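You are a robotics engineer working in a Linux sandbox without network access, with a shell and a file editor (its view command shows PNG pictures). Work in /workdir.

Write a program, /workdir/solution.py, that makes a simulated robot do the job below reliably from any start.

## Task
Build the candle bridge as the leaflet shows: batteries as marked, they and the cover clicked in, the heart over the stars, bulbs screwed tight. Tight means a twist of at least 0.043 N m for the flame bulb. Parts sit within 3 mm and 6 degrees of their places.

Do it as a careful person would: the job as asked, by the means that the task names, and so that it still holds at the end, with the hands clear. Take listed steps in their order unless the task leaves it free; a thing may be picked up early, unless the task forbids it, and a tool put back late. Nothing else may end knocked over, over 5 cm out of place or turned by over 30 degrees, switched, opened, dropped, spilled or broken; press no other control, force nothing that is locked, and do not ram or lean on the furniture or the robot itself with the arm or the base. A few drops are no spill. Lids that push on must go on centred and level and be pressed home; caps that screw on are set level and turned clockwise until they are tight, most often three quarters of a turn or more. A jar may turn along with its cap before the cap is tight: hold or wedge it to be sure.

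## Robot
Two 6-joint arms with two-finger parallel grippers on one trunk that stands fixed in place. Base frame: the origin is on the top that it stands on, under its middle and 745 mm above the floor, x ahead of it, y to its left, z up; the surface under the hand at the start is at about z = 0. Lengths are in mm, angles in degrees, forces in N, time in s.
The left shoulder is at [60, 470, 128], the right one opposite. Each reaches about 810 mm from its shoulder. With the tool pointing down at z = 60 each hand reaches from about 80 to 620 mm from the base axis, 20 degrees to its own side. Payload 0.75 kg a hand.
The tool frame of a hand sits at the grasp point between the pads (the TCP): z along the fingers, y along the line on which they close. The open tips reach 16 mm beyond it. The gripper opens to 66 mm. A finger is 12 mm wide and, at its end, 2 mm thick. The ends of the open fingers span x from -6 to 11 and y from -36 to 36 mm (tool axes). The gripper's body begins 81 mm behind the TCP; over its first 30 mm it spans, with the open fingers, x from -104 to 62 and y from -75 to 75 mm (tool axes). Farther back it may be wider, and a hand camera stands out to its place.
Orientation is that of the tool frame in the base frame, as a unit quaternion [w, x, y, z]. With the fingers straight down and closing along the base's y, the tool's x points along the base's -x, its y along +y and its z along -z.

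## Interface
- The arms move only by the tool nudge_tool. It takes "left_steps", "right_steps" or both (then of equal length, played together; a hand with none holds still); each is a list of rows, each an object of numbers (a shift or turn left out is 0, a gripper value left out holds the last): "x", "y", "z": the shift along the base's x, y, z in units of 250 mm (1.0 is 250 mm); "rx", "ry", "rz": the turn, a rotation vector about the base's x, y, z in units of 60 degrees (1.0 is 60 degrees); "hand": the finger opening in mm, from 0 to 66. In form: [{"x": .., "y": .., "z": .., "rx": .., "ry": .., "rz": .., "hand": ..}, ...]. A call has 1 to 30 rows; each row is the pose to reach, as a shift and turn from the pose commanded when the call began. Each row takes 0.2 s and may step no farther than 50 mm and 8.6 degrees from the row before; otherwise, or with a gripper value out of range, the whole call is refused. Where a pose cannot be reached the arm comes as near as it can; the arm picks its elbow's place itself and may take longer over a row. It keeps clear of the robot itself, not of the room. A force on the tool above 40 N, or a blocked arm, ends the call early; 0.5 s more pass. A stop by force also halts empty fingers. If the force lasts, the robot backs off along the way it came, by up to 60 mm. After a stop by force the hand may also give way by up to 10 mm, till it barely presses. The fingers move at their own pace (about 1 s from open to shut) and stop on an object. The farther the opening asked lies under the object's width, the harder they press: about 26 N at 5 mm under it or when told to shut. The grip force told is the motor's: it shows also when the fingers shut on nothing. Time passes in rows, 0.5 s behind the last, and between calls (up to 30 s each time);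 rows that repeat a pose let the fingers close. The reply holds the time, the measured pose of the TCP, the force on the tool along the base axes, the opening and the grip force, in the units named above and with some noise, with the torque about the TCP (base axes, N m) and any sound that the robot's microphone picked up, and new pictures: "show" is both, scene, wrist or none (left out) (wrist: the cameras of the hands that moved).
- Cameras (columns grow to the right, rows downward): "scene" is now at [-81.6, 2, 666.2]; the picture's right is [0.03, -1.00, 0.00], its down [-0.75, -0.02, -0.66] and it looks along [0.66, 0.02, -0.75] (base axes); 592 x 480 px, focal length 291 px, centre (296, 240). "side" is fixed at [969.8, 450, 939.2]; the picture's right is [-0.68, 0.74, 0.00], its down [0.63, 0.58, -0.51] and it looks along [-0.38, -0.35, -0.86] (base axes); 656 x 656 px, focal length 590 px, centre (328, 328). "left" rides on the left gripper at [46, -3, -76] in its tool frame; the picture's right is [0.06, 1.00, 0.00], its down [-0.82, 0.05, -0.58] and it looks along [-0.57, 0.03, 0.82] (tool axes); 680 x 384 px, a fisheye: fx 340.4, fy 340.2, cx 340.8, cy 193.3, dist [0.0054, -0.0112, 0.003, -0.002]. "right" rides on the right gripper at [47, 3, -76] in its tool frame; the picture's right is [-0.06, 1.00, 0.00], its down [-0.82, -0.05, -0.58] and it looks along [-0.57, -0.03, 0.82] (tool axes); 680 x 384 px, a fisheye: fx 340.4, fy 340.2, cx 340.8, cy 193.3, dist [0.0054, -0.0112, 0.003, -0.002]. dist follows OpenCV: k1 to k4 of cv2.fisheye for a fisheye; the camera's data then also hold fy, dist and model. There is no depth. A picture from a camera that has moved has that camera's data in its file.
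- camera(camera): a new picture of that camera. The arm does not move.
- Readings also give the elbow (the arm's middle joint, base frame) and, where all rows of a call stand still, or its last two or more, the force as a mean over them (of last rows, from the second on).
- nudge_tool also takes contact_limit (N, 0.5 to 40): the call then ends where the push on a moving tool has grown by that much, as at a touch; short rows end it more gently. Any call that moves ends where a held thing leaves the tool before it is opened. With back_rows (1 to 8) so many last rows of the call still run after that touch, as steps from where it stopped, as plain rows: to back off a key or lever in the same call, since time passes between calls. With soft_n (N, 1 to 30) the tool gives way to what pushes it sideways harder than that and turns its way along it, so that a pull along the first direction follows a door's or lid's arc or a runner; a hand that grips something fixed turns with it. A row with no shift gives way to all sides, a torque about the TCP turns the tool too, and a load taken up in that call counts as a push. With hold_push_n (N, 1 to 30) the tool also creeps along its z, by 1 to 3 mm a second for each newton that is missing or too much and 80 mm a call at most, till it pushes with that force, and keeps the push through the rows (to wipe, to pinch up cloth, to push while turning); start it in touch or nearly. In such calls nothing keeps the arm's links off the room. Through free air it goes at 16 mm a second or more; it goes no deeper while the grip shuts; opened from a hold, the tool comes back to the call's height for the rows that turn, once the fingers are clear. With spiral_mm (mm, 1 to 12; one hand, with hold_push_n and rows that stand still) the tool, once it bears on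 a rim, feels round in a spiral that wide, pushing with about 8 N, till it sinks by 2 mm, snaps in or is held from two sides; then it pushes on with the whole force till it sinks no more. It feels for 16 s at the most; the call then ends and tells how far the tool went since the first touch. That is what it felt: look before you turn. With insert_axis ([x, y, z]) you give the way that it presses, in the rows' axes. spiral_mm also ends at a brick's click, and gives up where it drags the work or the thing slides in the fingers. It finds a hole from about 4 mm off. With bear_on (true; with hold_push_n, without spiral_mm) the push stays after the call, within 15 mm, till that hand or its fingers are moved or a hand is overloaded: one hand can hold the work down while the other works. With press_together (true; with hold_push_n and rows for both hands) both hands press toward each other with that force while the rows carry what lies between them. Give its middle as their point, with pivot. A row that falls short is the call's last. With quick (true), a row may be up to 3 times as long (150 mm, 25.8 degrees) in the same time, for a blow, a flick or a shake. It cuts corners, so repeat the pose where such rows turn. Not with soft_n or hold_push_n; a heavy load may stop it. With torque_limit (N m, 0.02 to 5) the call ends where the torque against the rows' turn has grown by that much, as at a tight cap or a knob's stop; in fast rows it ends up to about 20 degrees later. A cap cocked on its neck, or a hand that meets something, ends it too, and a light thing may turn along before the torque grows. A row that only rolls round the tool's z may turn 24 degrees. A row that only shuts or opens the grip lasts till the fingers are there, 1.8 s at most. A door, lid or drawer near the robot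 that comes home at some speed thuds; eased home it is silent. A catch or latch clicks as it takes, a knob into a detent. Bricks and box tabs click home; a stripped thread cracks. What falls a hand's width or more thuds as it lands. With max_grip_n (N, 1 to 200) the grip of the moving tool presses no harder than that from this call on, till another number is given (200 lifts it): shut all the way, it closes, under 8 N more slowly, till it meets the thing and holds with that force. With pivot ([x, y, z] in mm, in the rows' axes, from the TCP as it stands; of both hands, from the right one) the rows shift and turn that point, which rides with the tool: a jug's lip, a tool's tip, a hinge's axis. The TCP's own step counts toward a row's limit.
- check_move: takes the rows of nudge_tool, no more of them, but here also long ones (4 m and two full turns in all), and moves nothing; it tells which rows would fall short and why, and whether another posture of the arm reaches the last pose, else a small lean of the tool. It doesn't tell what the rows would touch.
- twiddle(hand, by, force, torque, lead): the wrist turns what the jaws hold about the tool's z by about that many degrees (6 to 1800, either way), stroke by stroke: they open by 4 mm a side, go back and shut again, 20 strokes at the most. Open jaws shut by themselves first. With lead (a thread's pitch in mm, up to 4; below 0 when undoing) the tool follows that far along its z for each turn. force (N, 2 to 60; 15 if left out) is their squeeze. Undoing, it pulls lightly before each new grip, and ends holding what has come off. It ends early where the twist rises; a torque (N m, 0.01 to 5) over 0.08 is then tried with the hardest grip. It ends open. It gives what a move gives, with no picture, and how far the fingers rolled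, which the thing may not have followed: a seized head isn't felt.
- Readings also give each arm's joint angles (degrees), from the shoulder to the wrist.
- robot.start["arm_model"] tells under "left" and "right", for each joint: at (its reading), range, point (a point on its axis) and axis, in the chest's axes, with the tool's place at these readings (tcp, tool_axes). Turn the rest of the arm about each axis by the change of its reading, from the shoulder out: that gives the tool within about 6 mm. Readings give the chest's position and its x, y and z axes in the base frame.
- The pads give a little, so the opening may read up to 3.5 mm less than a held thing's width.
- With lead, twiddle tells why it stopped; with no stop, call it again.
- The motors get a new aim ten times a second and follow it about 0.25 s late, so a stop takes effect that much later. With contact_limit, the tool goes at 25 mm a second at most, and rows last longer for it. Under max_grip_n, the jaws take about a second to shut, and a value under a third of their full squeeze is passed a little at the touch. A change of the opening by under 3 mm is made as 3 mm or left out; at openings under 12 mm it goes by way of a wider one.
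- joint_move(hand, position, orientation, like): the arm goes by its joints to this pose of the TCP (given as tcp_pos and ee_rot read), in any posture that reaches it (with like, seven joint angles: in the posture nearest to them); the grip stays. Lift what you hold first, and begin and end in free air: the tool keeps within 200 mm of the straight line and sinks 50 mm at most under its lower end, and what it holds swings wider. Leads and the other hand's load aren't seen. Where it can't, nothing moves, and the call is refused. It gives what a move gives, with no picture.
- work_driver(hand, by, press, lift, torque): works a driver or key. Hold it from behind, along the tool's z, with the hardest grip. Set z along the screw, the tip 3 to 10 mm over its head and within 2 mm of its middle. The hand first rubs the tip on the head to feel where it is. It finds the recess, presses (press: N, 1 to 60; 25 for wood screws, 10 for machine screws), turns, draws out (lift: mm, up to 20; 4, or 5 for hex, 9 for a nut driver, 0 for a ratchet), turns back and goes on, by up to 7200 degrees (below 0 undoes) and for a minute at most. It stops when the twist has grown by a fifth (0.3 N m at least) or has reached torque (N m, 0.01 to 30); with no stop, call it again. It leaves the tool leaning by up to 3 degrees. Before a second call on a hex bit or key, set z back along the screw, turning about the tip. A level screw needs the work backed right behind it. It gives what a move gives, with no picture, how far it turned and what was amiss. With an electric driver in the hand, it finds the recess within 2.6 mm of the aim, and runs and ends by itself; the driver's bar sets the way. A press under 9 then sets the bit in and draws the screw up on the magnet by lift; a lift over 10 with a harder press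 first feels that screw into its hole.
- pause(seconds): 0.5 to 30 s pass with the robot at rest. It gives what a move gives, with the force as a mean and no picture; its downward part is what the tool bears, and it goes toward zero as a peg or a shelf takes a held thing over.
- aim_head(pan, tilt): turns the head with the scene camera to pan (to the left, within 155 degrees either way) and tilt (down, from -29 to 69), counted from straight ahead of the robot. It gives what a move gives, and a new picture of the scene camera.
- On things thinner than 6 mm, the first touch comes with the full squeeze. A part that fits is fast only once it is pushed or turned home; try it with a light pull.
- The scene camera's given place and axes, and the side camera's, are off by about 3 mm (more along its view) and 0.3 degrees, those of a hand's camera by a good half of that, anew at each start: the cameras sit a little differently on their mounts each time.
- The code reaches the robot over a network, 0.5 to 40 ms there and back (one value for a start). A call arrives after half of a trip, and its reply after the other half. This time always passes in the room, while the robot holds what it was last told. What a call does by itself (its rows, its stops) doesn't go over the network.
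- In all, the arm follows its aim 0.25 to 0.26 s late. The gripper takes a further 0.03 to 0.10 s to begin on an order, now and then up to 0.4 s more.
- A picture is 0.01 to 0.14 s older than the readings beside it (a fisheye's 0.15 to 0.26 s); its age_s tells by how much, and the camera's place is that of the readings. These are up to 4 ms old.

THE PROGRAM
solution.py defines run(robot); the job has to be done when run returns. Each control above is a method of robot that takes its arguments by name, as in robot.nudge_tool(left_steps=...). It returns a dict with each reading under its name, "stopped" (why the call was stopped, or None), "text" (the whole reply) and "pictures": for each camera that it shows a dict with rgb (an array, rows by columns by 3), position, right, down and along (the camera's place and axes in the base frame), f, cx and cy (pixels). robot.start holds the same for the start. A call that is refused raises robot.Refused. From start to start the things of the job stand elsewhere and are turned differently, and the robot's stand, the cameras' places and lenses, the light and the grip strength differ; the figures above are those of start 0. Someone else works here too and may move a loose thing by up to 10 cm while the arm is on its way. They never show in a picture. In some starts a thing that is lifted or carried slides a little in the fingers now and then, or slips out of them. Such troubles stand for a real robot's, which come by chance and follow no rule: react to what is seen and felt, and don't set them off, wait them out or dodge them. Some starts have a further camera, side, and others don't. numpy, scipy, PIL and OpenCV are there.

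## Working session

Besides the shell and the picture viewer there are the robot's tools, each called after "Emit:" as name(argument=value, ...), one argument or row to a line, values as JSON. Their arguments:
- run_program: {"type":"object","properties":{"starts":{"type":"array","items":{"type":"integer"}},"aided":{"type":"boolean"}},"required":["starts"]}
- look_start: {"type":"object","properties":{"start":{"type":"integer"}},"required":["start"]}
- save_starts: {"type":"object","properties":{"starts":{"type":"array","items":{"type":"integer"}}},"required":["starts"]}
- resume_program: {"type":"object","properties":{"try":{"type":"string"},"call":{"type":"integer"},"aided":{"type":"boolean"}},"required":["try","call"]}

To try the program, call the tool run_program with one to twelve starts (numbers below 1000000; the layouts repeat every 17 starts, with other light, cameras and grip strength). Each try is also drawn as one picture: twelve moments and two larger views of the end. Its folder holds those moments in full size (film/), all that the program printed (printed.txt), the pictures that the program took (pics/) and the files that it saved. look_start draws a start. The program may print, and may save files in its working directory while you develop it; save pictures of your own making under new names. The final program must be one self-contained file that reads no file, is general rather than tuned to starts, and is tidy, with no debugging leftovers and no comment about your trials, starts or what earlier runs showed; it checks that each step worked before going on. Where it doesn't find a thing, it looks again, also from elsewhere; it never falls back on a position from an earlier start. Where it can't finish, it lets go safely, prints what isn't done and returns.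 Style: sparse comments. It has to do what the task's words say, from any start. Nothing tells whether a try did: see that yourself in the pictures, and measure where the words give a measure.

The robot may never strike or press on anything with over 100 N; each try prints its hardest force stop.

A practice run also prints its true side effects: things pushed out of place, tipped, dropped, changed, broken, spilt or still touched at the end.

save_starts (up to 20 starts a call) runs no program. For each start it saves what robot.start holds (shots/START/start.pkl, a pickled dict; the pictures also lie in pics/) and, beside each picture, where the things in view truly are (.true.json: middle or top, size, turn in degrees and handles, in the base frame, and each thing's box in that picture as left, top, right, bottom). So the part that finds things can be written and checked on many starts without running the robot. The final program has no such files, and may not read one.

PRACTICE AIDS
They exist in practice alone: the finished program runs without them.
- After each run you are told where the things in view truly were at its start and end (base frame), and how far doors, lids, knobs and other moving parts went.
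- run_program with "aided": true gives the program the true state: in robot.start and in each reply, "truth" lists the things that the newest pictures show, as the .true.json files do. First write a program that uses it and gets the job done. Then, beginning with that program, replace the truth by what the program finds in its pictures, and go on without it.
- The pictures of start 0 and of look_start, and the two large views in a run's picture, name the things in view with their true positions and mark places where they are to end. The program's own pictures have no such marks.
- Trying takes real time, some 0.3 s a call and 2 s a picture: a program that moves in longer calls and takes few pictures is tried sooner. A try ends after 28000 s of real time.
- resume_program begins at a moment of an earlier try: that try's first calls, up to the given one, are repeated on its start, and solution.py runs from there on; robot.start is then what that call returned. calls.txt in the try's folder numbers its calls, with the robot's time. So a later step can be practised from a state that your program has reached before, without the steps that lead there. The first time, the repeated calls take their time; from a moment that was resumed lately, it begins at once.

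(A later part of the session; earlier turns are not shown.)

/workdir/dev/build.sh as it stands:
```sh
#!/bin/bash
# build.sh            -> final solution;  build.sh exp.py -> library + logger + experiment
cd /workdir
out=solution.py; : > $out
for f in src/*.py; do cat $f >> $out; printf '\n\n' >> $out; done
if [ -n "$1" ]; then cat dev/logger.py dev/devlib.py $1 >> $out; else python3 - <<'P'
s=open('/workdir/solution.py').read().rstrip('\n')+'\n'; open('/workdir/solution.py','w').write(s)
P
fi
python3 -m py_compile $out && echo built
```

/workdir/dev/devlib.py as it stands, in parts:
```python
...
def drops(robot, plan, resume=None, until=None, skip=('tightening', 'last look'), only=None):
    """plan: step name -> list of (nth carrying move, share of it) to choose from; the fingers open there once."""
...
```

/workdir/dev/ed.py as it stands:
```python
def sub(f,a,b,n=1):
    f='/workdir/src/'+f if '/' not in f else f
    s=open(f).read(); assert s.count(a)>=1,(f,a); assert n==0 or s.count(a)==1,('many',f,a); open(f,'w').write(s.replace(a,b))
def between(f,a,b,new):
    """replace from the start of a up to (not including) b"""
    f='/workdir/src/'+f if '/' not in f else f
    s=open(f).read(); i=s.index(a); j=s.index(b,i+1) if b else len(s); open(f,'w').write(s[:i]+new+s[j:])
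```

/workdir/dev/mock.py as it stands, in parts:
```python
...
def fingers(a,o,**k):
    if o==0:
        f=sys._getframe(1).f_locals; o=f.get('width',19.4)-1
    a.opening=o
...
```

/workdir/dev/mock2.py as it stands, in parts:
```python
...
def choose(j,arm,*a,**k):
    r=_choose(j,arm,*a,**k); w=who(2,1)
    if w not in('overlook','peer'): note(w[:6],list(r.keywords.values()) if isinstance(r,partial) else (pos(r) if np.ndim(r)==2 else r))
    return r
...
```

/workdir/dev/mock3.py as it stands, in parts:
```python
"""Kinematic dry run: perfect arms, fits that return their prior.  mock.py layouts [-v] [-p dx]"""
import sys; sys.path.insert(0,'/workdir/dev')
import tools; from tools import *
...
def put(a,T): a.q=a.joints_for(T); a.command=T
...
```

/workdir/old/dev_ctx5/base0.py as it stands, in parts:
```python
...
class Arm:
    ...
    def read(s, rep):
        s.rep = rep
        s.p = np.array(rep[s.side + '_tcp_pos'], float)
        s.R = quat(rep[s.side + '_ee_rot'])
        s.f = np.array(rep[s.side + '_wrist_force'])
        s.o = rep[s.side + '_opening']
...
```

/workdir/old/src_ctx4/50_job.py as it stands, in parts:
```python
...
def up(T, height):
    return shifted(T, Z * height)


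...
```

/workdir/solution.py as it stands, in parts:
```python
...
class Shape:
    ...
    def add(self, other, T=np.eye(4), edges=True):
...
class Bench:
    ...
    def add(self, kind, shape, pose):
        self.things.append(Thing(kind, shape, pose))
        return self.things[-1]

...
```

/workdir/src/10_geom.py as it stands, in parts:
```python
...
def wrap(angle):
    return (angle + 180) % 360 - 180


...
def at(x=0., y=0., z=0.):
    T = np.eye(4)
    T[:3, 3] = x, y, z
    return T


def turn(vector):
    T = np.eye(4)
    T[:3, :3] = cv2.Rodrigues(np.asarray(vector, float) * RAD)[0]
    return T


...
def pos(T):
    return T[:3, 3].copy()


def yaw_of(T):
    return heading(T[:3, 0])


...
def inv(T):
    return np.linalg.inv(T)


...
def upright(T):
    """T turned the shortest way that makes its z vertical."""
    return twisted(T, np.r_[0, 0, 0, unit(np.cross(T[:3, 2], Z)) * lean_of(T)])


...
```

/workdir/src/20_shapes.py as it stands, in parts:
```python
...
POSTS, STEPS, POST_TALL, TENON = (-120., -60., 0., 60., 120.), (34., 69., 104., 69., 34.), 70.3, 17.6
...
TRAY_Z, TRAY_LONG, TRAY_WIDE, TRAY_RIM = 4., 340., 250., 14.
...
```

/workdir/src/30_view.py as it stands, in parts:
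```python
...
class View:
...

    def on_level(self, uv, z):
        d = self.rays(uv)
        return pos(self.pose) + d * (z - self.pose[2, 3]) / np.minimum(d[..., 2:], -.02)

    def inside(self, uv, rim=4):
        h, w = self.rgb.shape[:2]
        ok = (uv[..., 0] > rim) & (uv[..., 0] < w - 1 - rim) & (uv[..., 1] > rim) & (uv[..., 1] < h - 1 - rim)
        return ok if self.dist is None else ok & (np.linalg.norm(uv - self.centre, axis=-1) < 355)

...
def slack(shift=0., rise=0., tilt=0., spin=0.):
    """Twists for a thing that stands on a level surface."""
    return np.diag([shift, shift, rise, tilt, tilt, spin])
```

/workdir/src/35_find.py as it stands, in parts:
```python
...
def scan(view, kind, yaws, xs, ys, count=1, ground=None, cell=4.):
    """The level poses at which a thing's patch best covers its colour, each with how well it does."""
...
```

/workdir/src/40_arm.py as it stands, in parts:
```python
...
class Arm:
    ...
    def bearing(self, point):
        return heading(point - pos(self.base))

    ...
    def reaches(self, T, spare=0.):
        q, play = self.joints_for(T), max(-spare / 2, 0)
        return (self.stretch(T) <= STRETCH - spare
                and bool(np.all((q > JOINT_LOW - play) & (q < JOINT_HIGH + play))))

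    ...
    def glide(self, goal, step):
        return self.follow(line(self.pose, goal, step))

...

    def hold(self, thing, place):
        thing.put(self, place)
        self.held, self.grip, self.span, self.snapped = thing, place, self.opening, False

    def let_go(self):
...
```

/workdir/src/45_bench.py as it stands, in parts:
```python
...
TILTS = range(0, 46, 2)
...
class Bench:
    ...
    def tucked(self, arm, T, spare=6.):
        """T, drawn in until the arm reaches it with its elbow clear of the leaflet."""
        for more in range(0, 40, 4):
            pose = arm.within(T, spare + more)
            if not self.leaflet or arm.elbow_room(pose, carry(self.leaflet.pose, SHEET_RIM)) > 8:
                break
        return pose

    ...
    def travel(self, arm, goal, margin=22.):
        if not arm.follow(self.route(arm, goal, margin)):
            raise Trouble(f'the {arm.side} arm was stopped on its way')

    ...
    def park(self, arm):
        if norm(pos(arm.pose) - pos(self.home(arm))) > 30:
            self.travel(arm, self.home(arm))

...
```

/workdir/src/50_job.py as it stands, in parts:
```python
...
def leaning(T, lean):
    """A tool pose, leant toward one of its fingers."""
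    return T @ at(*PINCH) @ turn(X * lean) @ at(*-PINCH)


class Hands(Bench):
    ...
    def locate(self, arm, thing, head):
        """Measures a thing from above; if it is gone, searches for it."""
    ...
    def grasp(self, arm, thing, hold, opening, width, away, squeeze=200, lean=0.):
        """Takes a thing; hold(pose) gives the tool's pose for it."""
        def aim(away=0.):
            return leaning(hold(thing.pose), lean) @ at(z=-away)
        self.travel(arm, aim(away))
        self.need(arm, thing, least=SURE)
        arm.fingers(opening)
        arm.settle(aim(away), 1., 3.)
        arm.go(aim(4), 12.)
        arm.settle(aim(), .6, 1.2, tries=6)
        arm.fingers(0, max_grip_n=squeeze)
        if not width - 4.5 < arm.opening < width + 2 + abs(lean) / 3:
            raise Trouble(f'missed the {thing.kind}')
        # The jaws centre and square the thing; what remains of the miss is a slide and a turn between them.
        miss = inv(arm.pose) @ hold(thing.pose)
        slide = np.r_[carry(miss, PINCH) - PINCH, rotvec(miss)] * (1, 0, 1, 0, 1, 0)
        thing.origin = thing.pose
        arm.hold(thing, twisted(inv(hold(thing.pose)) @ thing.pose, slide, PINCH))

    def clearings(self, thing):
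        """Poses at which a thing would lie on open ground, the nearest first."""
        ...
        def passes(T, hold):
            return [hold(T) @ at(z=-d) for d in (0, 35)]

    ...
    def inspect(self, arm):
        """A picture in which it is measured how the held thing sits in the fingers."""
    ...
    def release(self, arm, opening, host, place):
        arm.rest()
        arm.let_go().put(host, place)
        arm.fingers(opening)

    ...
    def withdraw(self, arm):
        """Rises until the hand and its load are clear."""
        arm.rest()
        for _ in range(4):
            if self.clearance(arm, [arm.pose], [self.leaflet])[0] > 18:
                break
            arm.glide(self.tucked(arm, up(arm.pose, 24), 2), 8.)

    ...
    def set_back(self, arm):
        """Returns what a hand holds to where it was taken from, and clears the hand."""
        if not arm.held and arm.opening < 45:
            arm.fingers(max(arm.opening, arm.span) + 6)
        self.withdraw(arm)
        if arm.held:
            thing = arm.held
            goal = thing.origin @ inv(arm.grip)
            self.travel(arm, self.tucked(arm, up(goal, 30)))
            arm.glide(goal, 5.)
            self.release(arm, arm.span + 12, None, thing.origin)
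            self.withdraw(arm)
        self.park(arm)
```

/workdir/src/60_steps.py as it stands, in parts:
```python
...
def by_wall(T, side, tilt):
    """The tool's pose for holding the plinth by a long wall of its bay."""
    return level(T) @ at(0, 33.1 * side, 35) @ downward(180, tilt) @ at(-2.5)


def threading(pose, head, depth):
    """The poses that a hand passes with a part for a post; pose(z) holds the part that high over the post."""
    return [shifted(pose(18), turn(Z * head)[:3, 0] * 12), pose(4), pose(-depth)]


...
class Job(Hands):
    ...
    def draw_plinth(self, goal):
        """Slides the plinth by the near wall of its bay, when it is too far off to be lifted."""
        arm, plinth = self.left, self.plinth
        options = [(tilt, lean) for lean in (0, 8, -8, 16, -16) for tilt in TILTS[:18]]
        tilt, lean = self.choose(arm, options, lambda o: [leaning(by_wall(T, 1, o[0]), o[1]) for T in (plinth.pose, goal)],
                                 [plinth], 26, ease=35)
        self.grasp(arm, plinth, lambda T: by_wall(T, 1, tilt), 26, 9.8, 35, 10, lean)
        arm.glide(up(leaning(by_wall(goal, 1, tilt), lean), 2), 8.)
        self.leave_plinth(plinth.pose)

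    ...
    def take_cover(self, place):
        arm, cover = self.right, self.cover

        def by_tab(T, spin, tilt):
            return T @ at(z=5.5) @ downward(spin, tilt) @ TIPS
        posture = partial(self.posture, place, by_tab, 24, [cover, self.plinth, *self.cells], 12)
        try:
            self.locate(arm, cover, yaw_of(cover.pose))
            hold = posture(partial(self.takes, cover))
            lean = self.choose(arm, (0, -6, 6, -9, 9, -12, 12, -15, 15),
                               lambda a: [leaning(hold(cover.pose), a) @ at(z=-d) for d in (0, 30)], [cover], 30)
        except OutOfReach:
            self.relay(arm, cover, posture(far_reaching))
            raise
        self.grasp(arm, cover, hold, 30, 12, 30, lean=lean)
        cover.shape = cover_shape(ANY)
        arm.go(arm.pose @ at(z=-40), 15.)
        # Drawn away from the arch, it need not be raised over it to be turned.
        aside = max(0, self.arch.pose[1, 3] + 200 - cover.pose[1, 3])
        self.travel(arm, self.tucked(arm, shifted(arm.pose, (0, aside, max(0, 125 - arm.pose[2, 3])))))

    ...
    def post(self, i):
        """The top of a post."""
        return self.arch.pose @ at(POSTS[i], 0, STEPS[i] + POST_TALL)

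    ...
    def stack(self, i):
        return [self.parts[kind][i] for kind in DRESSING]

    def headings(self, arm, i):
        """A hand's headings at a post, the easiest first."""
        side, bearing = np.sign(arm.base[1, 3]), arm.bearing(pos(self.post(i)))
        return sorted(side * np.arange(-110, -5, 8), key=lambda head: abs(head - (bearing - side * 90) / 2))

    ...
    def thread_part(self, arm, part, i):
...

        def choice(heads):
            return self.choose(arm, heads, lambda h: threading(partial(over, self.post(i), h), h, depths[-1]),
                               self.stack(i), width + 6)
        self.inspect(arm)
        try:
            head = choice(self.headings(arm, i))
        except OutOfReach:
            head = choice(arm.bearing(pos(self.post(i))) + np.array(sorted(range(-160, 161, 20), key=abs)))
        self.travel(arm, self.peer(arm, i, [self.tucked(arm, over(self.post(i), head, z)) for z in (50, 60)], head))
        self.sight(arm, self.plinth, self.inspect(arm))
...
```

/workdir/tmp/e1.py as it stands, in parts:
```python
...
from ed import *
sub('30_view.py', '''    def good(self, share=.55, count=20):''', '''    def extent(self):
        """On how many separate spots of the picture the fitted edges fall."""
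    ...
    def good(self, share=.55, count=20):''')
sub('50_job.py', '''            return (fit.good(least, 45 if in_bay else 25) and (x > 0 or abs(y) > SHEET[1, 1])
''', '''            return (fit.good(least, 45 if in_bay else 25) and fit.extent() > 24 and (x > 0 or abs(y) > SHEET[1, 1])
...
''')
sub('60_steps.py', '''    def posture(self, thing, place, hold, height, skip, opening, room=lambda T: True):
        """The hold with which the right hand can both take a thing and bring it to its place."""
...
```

```bash
cd /workdir && python3 - <<'E'
import sys; sys.path.insert(0,'/workdir/dev')
from ed import *
sub('60_steps.py','''            self.locate(arm, cover, yaw_of(cover.pose))
''','''            self.locate(arm, cover, yaw_of(cover.pose))
            if cover.askew and abs(wrap(yaw_of(cover.pose) - arm.bearing(pos(cover.pose)))) > 90:
                cover.put(None, cover.pose @ turn(Z * 180))
''')
E
(timeout 550 python3 dev/mock3.py 1,3,10 > tmp/m1.txt 2>&1 &) ; timeout 550 python3 dev/mock3.py 9,14,13 > tmp/m2.txt 2>&1; sleep 15; cut -c1-330 tmp/m1.txt tmp/m2.txt;  awk '$1>=395 && $1<=432' runs/038_start65/notes.txt | grep -v "^STEP" | cut -c1-200 | head -60
```

```text
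   1 cover any [ 497. -245.    8.] -90 {'cover: the cover lies where no hand gets at it', ''} ['postur [0, 14]', 'postur [0, 24]', 'relay [0, 0, 0, 0]']
1 b2w:1 b2t:1 cra:FAIL cra:0 cra:0 cra:0 cra:1 cra:1 cra:0 cra:0 cra:0 cra:0 cra:0 cra:0
3 b2w:2 b2t:1 cra:0 cra:0 cra:0 cra:0 cra:0 cra:1 cra:1 cra:0 cra:0 cra:0 cra:0 cra:0
10 b2w:1 b2t:1 cra:0 cra:0 cra:0 cra:0 cra:0 cra:0 cra:0 cra:0 cra:0 cra:0 cra:0 cra:1
   9 cover any [ 502. -246.    8.] -96 {'', 'cover: the cover lies where no hand gets at it'} ['postur [0, 14]', 'postur [0, 24]', 'relay [0, 0, 0, 0]']
9 b2w:1 b2t:1 cra:0 cra:0 cra:0 cra:0 cra:FAIL cra:0 cra:0 cra:0 cra:0 cra:0 cra:0 cra:0
   14 cover any [ 481. -148.    8.] 83 {'', 'cover: the cover lies where no hand gets at it'} ['postur [0, 24]', 'relay [0, 0, 0, 0]', 'relay [0, -48, 20, 0]']
14 b2w:2 b2t:1 cra:0 cra:0 cra:0 cra:0 cra:0 cra:0 cra:0 cra:0 cra:FAIL cra:0 cra:0 cra:0
13 b2w:1 b2t:1 cra:0 cra:0 cra:0 cra:0 cra:0 cra:0 cra:0 cra:0 cra:0 cra:0 cra:0 cra:0
395 bear 3 r [332.9 -18.9 210.7] F [10.1 18.   9.4] tq -0.01 open 18.0   
396 roll 60.0 twist -0.009 [332.9 -19.7 210.7] 18.0 
397 roll 60.0 twist -0.007 [332.6 -19.8 211.7] 18.0 
398 roll 60.0 twist 0.029 [331.9 -19.5 210.6] 17.9 
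399 roll 60.0 twist 0.009 [331.9 -19.  212.5] 17.9 
400 roll 60.0 twist 0.042 [331.6 -19.7 210.8] 17.9 
401 roll 20.0 twist -0.021 [331.8 -19.8 212.1] 17.9 
403    fit 223 fit<sight<find_bulb 164/269 wk 0.51 moved [ 0.  -0.4  0.   0.  -0.   0.1] cam [ 0.2  0.1 -0.1 -0.   0.1 -0. ]
403    fit 224 find_bulb<check_thread<screw 44/51 wk 0.74 moved [-2.6 -5.9  6.2  2.3 -1.6  0. ]
403 TROUBLE check_thread<screw<short<drops the bulb came out of its socket
406 glide<withdraw<recover miss [-0.3  0.1  1.1] r [329.  -24.2 238.5] F [ -9.6 -16.5  -9. ] tq 0.01 open 17.9 held [329.6 -23.4 206.5]  
407    fit 225 inspect<thread_part<dress 52/52 wk 0.95 moved [ 0.3 -0.1  0.9 -0.9 -0.2  0.1]
407 TROUBLE choose<choice<thread_part<dress the right arm finds no posture for it
407 TROUBLE choose<choice<thread_part<dress the right arm finds no posture for it
410    fit 226 inspect<thread_part<dress 52/52 wk 0.95 moved [-0.   0.   0.1 -0.1  0.  -0. ]
410 TROUBLE choose<choice<thread_part<dress the right arm finds no posture for it
410 TROUBLE choose<choice<thread_part<dress the right arm finds no posture for it
415 travel<park<search miss [-1.  -0.7  1.5] r [ 309.  -508.3  301.5] F [ 7.6 -0.5  5.7] tq -0.04 open 17.9 held [ 310.  -507.9  270.4]  
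416    fit 227 spot<search<searching 892/1121 wk 0.75 moved [ 9.5 -0.   0.   0.   0.   1.8]
416 FOUND plinth [339.5  44.    0. ] x [0. 1. 0.] z [0. 0. 1.]
417    fit 228 inspect<thread_part<dress 52/52 wk 0.95 moved [ 0.3 -0.1 -0.1 -0.3 -0.3 -0. ]
417 TROUBLE choose<choice<thread_part<dress the right arm finds no posture for it
417 TROUBLE choose<choice<thread_part<dress the right arm finds no posture for it
420    fit 229 inspect<thread_part<dress 52/52 wk 0.95 moved [ 0.1 -0.  -0.  -0.1 -0.  -0. ]
420 TROUBLE choose<choice<thread_part<dress the right arm finds no posture for it
420 TROUBLE choose<choice<thread_part<dress the right arm finds no posture for it
423    fit 230 inspect<thread_part<dress 52/52 wk 0.95 moved [-0.  -0.   0.  -0.   0.1 -0. ]
423 TROUBLE choose<choice<thread_part<dress the right arm finds no posture for it
423 TROUBLE choose<choice<thread_part<dress the right arm finds no posture for it
428 travel<set_back<finish miss [ 2.2  2.4 37.5] r [324.1  45.  103.6] F [ -8.1 -21.5  27.7] tq 0.80 open 18.0 held [323.3  47.4  72.5]  
431 STOPPED stopped in row 20 (right hand): the force on the tool passed its limit at 40 N (the readings are from after the stop); the commanded pose is now the measured one [1.8, 1.2, 1.6]
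432 glide<set_back<finish miss [-192.9 -391.2   70.1] r [343.8  70.5 106.3] F [ 0.9 -0.5  0.8] tq -0.02 open 17.9 held [343.8  75.2  75.4] stopped in row 20 (right hand): the force on the tool passed 
```

```bash
cd /workdir && python3 - <<'E'
import sys; sys.path.insert(0,'/workdir/dev')
from ed import *
sub('60_steps.py','''        def choice(heads):
            return self.choose(arm, heads, lambda h: threading(partial(over, self.post(i), h), h, depths[-1]),
                               self.stack(i), width + 6)
        self.inspect(arm)
        try:
            head = choice(self.headings(arm, i))
        except OutOfReach:
            head = choice(arm.bearing(pos(self.post(i))) + np.array(sorted(range(-160, 161, 20), key=abs)))
''','''        def passes(head):
            return threading(partial(over, self.post(i), head), head, depths[-1])
        self.inspect(arm)
        try:
            head = self.choose(arm, self.headings(arm, i), passes, self.stack(i), width + 6)
        except OutOfReach:
            heads = arm.bearing(pos(self.post(i))) + np.array(sorted(range(-160, 161, 20), key=abs))
            head = self.choose(arm, heads, lambda head: passes(head)[1:], self.stack(i), width + 6)
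''')
sub('50_job.py','''        """Returns what a hand holds to where it was taken from, and clears the hand."""''',
'''        """Returns what a hand holds to where it was taken from, or else to open ground, and clears the hand."""''')
sub('50_job.py','''            thing = arm.held
            goal = thing.origin @ inv(arm.grip)
            self.travel(arm, self.tucked(arm, up(goal, 30)))
            arm.glide(goal, 5.)
            self.release(arm, arm.span + 12, None, thing.origin)
''','''            thing, spot = arm.held, arm.held.origin
            if not arm.reaches(spot @ inv(arm.grip)):
                spots = [at(*pos(T)[:2], thing.origin[2, 3] - TRAY_Z) @ upright(at(*-pos(thing.pose)) @ thing.pose)
                         for T in self.clearings(thing)]
                spot = self.choose(arm, spots, lambda T: [T @ inv(arm.grip)])
            self.travel(arm, self.tucked(arm, up(spot @ inv(arm.grip), 30)))
            arm.glide(spot @ inv(arm.grip), 5.)
            self.release(arm, arm.span + 12, None, spot)
''')
E
sed -n '/def set_back/,$p' src/50_job.py
```

```text
    def set_back(self, arm):
        """Returns what a hand holds to where it was taken from, or else to open ground, and clears the hand."""
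        if not arm.held and arm.opening < 45:
            arm.fingers(max(arm.opening, arm.span) + 6)
        self.withdraw(arm)
        if arm.held:
            thing, spot = arm.held, arm.held.origin
            if not arm.reaches(spot @ inv(arm.grip)):
                spots = [at(*pos(T)[:2], thing.origin[2, 3] - TRAY_Z) @ upright(at(*-pos(thing.pose)) @ thing.pose)
                         for T in self.clearings(thing)]
                spot = self.choose(arm, spots, lambda T: [T @ inv(arm.grip)])
            self.travel(arm, self.tucked(arm, up(spot @ inv(arm.grip), 30)))
            arm.glide(spot @ inv(arm.grip), 5.)
            self.release(arm, arm.span + 12, None, spot)
            self.withdraw(arm)
        self.park(arm)
```

```bash
cd /workdir && python3 - <<'E'
import sys; sys.path.insert(0,'/workdir/dev')
from ed import *
between('50_job.py','    def set_back(',None,'''    def set_back(self, arm):
        """Returns what a hand holds to where it was taken from, and clears the hand."""
        if not arm.held and arm.opening < 45:
            arm.fingers(max(arm.opening, arm.span) + 6)
        self.withdraw(arm)
        if arm.held:
            thing = arm.held
            goal = thing.origin @ inv(arm.grip)
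            self.travel(arm, self.tucked(arm, up(goal, 30)))
            arm.glide(goal, 5.)
            self.release(arm, arm.span + 12, None, thing.origin)
            self.withdraw(arm)
        self.park(arm)
''')
sub('50_job.py','''        thing.origin = thing.pose
        arm.hold(''','''        arm.hold(''')
sub('40_arm.py','''    def hold(self, thing, place):
        thing.put(self, place)
''','''    def hold(self, thing, place):
        thing.origin = thing.pose
        thing.put(self, place)
''')
E
grep -n "origin" src/*.py | grep -v "def turned\|np.array(origin)"; dev/build.sh; (timeout 550 python3 dev/mock.py 0,3,6 -o > tmp/m1.txt 2>&1 &) ; timeout 550 python3 dev/mock.py 9,14,12 -o > tmp/m2.txt 2>&1; sleep 25; grep -h -E "===|FAILED|no posture|UNREACH|Error|:.*(arm|not)" tmp/m1.txt tmp/m2.txt | cut -c1-60; grep -o -h -E "FAILED.*|UNREACH[^;|]*" tmp/m1.txt tmp/m2.txt
```

```text
src/10_geom.py:107:    """T turned by twist[3:] about a point (its own origin by default), then shifted by twist[:3]."""
src/40_arm.py:306:        thing.origin = thing.pose
src/45_bench.py:15:        self.origin, self.askew = pose, False
src/50_job.py:198:                    thing.origin = up(spot, -1)
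src/50_job.py:285:            goal = thing.origin @ inv(arm.grip)
src/50_job.py:288:            self.release(arm, arm.span + 12, None, thing.origin)
src/60_steps.py:95:        leaflet, origin = self.leaflet, self.leaflet.origin
src/60_steps.py:96:        side = np.sign(origin[1, 3] - 45)
src/60_steps.py:97:        if self.berth(origin)[0] < self.berth(origin @ at(y=-side * LEAFLET_SHIFT))[0] + .12:
src/60_steps.py:103:            rest = LEAFLET_SHIFT + side * (inv(origin) @ leaflet.pose)[1, 3]
built
=== layout 0
=== layout 3
=== layout 6
=== layout 9
=== layout 14
=== layout 12
```

```bash
cd /workdir && awk 'length>120 {print FILENAME":"FNR": "length": "$0}' src/*.py; python3 -m pyflakes solution.py 2>&1 | head; python3 - <<'E'
import re,ast
s=open('/workdir/solution.py').read(); t=ast.parse(s)
names=set()
for n in ast.walk(t):
    if isinstance(n,(ast.FunctionDef,ast.ClassDef)): names.add(n.name)
    if isinstance(n,ast.Name) and n.id.isupper(): names.add(n.id)
    if isinstance(n,ast.Attribute) and isinstance(n.ctx,ast.Store): names.add(n.attr)
for n in sorted(names):
    c=len(re.findall(r'\b'+n+r'\b',s))
    if c<2: print('unused',n)
loads={n.attr for n in ast.walk(t) if isinstance(n,ast.Attribute) and isinstance(n.ctx,ast.Load)}
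print('never read', {n.attr for n in ast.walk(t) if isinstance(n,ast.Attribute) and isinstance(n.ctx,ast.Store)}-loads)
E
grep -n "#" solution.py | cut -c1-170
```

```text
src/50_job.py:48: 124:         options = [(head + swerve, tilt, more) for more in (0, 40, 80) for swerve in (0, -25, 25, arm.bearing(point) - head)
src/50_job.py:119: 122:             spots = scan(view, way, yaws, *(point[:2, None] + (-span, span)), 2 + span // 70, partial(self.ground, thing))
src/60_steps.py:79: 121:         shares += [tilt(self.left, POSTS[i], (tops[i] - 15, tops[i] + 50), -78) / most for i, most in ((0, 27), (1, 32))]
src/60_steps.py:153: 123:         tilt, lean = self.choose(arm, options, lambda o: [leaning(by_wall(T, 1, o[0]), o[1]) for T in (plinth.pose, goal)],
src/60_steps.py:197: 124:             fit = self.fit(arm, view, thing.shape, up(thing.pose, rise - 3), slack(1.2, rise, 2, .5), [thing], camera=False)
src/60_steps.py:267: 121:         """Measures with the left camera how the right hand's load lies to the plinth; returns the doubt that is left."""
python3.13: No module named pyflakes
unused on_level
never read set()
27:# ---------------------------------------------------------------- geometry
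131:# ---------------------------------------------------------------- part models
133:# An edge is sought as a rise, from outside to inside, of one of these mixes of log R, G, B, or as any change.
416:# ---------------------------------------------------------------- pictures and fitting
578:        # The edge lies where the colour changes fastest between the colours on its two sides.
604:        # The share of matches among the edges that face the direction which is worst borne out.
631:# ---------------------------------------------------------------- finding things by colour
633:# For each thing: a colour, and the height, length and width of the patch that has it.
638:# The pose of each small thing over the ground under its patch.
641:# The further spins and pitches at which a fallen thing may lie.
696:# ---------------------------------------------------------------- arms
784:        # Joint offsets, the camera's place on its mount, and a twist for what these leave unexplained nearby.
792:    # ---- state
872:    # ---- seeing
905:    # ---- moving
1011:# ---------------------------------------------------------------- the bench: what is where, and how to get there
1058:    # ---- getting about
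1135:    # ---- seeing
1173:# ---------------------------------------------------------------- handling
1177:# For each large thing: its possible headings, and where on the bench to seek it.
1182:# For each thing that may fall: a frame at the place to take it by as it lies, and its width and length there.
1298:            # The marks in the bay look like batteries, and the leaflet has pictures of all parts.
1320:        # The jaws centre and square the thing; what remains of the miss is a slide and a turn between them.
1350:        # Failing a spot that suits the taker, any will do as a stage on the way.
1355:        # The fingers may reach down the sloping rim of a tray and, if need be, graze the walls of the battery bay.
1465:# ---------------------------------------------------------------- the job
1472:# Places for the left camera, in the plinth's frame.
1474:# For each part that goes on a post: grip height and reach, opening, width, squeeze, the height at which it sits on
1475:# its step, and the depths at which it may be let go.
1528:    # ---- making room
1571:            # The sheet is too poor a gauge for the arm to keep what it learns from it.
1643:    # ---- batteries, cover and arch
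1670:            # A shallow grip keeps the fingers off the walls of the bay.
1795:        # Drawn away from the arch, it need not be raised over it to be turned.
1865:    # ---- rings, sleeves and bulbs
1921:            # A part that lies on its side is taken aslant, and goes on its post with the hand aslant the other way.
1983:            # Up here it stands against the white leaflet.
2068:            # A stop counts once it has held through fresh grips; an early one has to hold through more.
2102:    # ---- the whole
```

```bash
cd /workdir && python3 - <<'E'
import sys; sys.path.insert(0,'/workdir/dev')
from ed import *
sub('50_job.py','''        options = [(head + swerve, tilt, more) for more in (0, 40, 80) for swerve in (0, -25, 25, arm.bearing(point) - head)
                   for tilt in TILTS[::2]]
''','''        heads = head, head - 25, head + 25, arm.bearing(point)
        options = [(head, tilt, more) for more, head, tilt in product((0, 40, 80), heads, TILTS[::2])]
''')
sub('50_job.py','''            spots = scan(view, way, yaws, *(point[:2, None] + (-span, span)), 2 + span // 70, partial(self.ground, thing))
''','''            xs, ys = point[:2, None] + (-span, span)
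            spots = scan(view, way, yaws, xs, ys, 2 + span // 70, partial(self.ground, thing))
''')
sub('60_steps.py','''        shares += [tilt(self.left, POSTS[i], (tops[i] - 15, tops[i] + 50), -78) / most for i, most in ((0, 27), (1, 32))]
''','''        shares += [tilt(self.left, POSTS[i], tops[i] + np.array([-15, 50]), -78) / (27, 32)[i] for i in (0, 1)]
''')
sub('60_steps.py','''        options = [(tilt, lean) for lean in (0, 8, -8, 16, -16) for tilt in TILTS[:18]]
        tilt, lean = self.choose(arm, options, lambda o: [leaning(by_wall(T, 1, o[0]), o[1]) for T in (plinth.pose, goal)],
                                 [plinth], 26, ease=35)
''','''
        def ends(option):
            return [leaning(by_wall(T, 1, option[1]), option[0]) for T in (plinth.pose, goal)]
        lean, tilt = self.choose(arm, list(product((0, 8, -8, 16, -16), TILTS[:18])), ends, [plinth], 26, ease=35)
''')
sub('60_steps.py','''            fit = self.fit(arm, view, thing.shape, up(thing.pose, rise - 3), slack(1.2, rise, 2, .5), [thing], camera=False)
''','''            give = slack(1.2, rise, 2, .5)
            fit = self.fit(arm, view, thing.shape, up(thing.pose, rise - 3), give, [thing], camera=False)
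''')
sub('60_steps.py','''"""Measures with the left camera how the right hand's load lies to the plinth; returns the doubt that is left."""''',
'''"""Measures with the left camera how the right hand's load lies to the plinth; returns the remaining doubt."""''')
between('30_view.py','    def on_level(','    def inside(','')
E
awk 'length>120 {print FILENAME":"FNR": "length": "$0}' src/*.py; grep -rn on_level dev/*.py | head -3
cat > tmp/expB.py <<'E'
def run(robot):
    B = [(2, .3), (2, .43), (2, .55), (2, .62), (2, .7), (2, .8)]
    drops(robot, {'battery 1': B + [None] * 2, 'battery 2': B + [None] * 2, 'battery 3': B, 'cover': [(3, .3), (3, .5), (3, .65), (3, .8)]}, until='cover')
E
dev/build.sh tmp/expB.py; cp -r src old/src_039; timeout 300 python3 dev/mock.py 8 -q | cut -c1-600
```

```text
built
=== layout 8
 | plinth: carry_ 16 | cell 1: postur [0, 0]; battery z 91.0 c 18.0 | cell 2: postur [0, 10]; battery z 92.0 c 19.0 | cell 3: postur [0, 26]; battery z 91.0 c 17.0 | cover: postur [0, 10]; take_c -12; cover z 125.0 c 26.0; cover z 125.0 c 14.0 | arch: postur [0, 20]; arch z 248.0 c 13.0 | ring 5: easies (np.float64(-70.0), 0); take_p 0; thread -70.0; thread 62 | ring 1: easies (np.float64(-78.0), 20); take_p 0; thread -78.0; thread 22 | ring 4: easies (np.float64(-70.0), 0); take_p 0; thread -70.0; thread 62 | ring 2: easies (np.float64(-78.0), 10); take_p 0; thread -78.0; thread 35 | ring 3: 
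```

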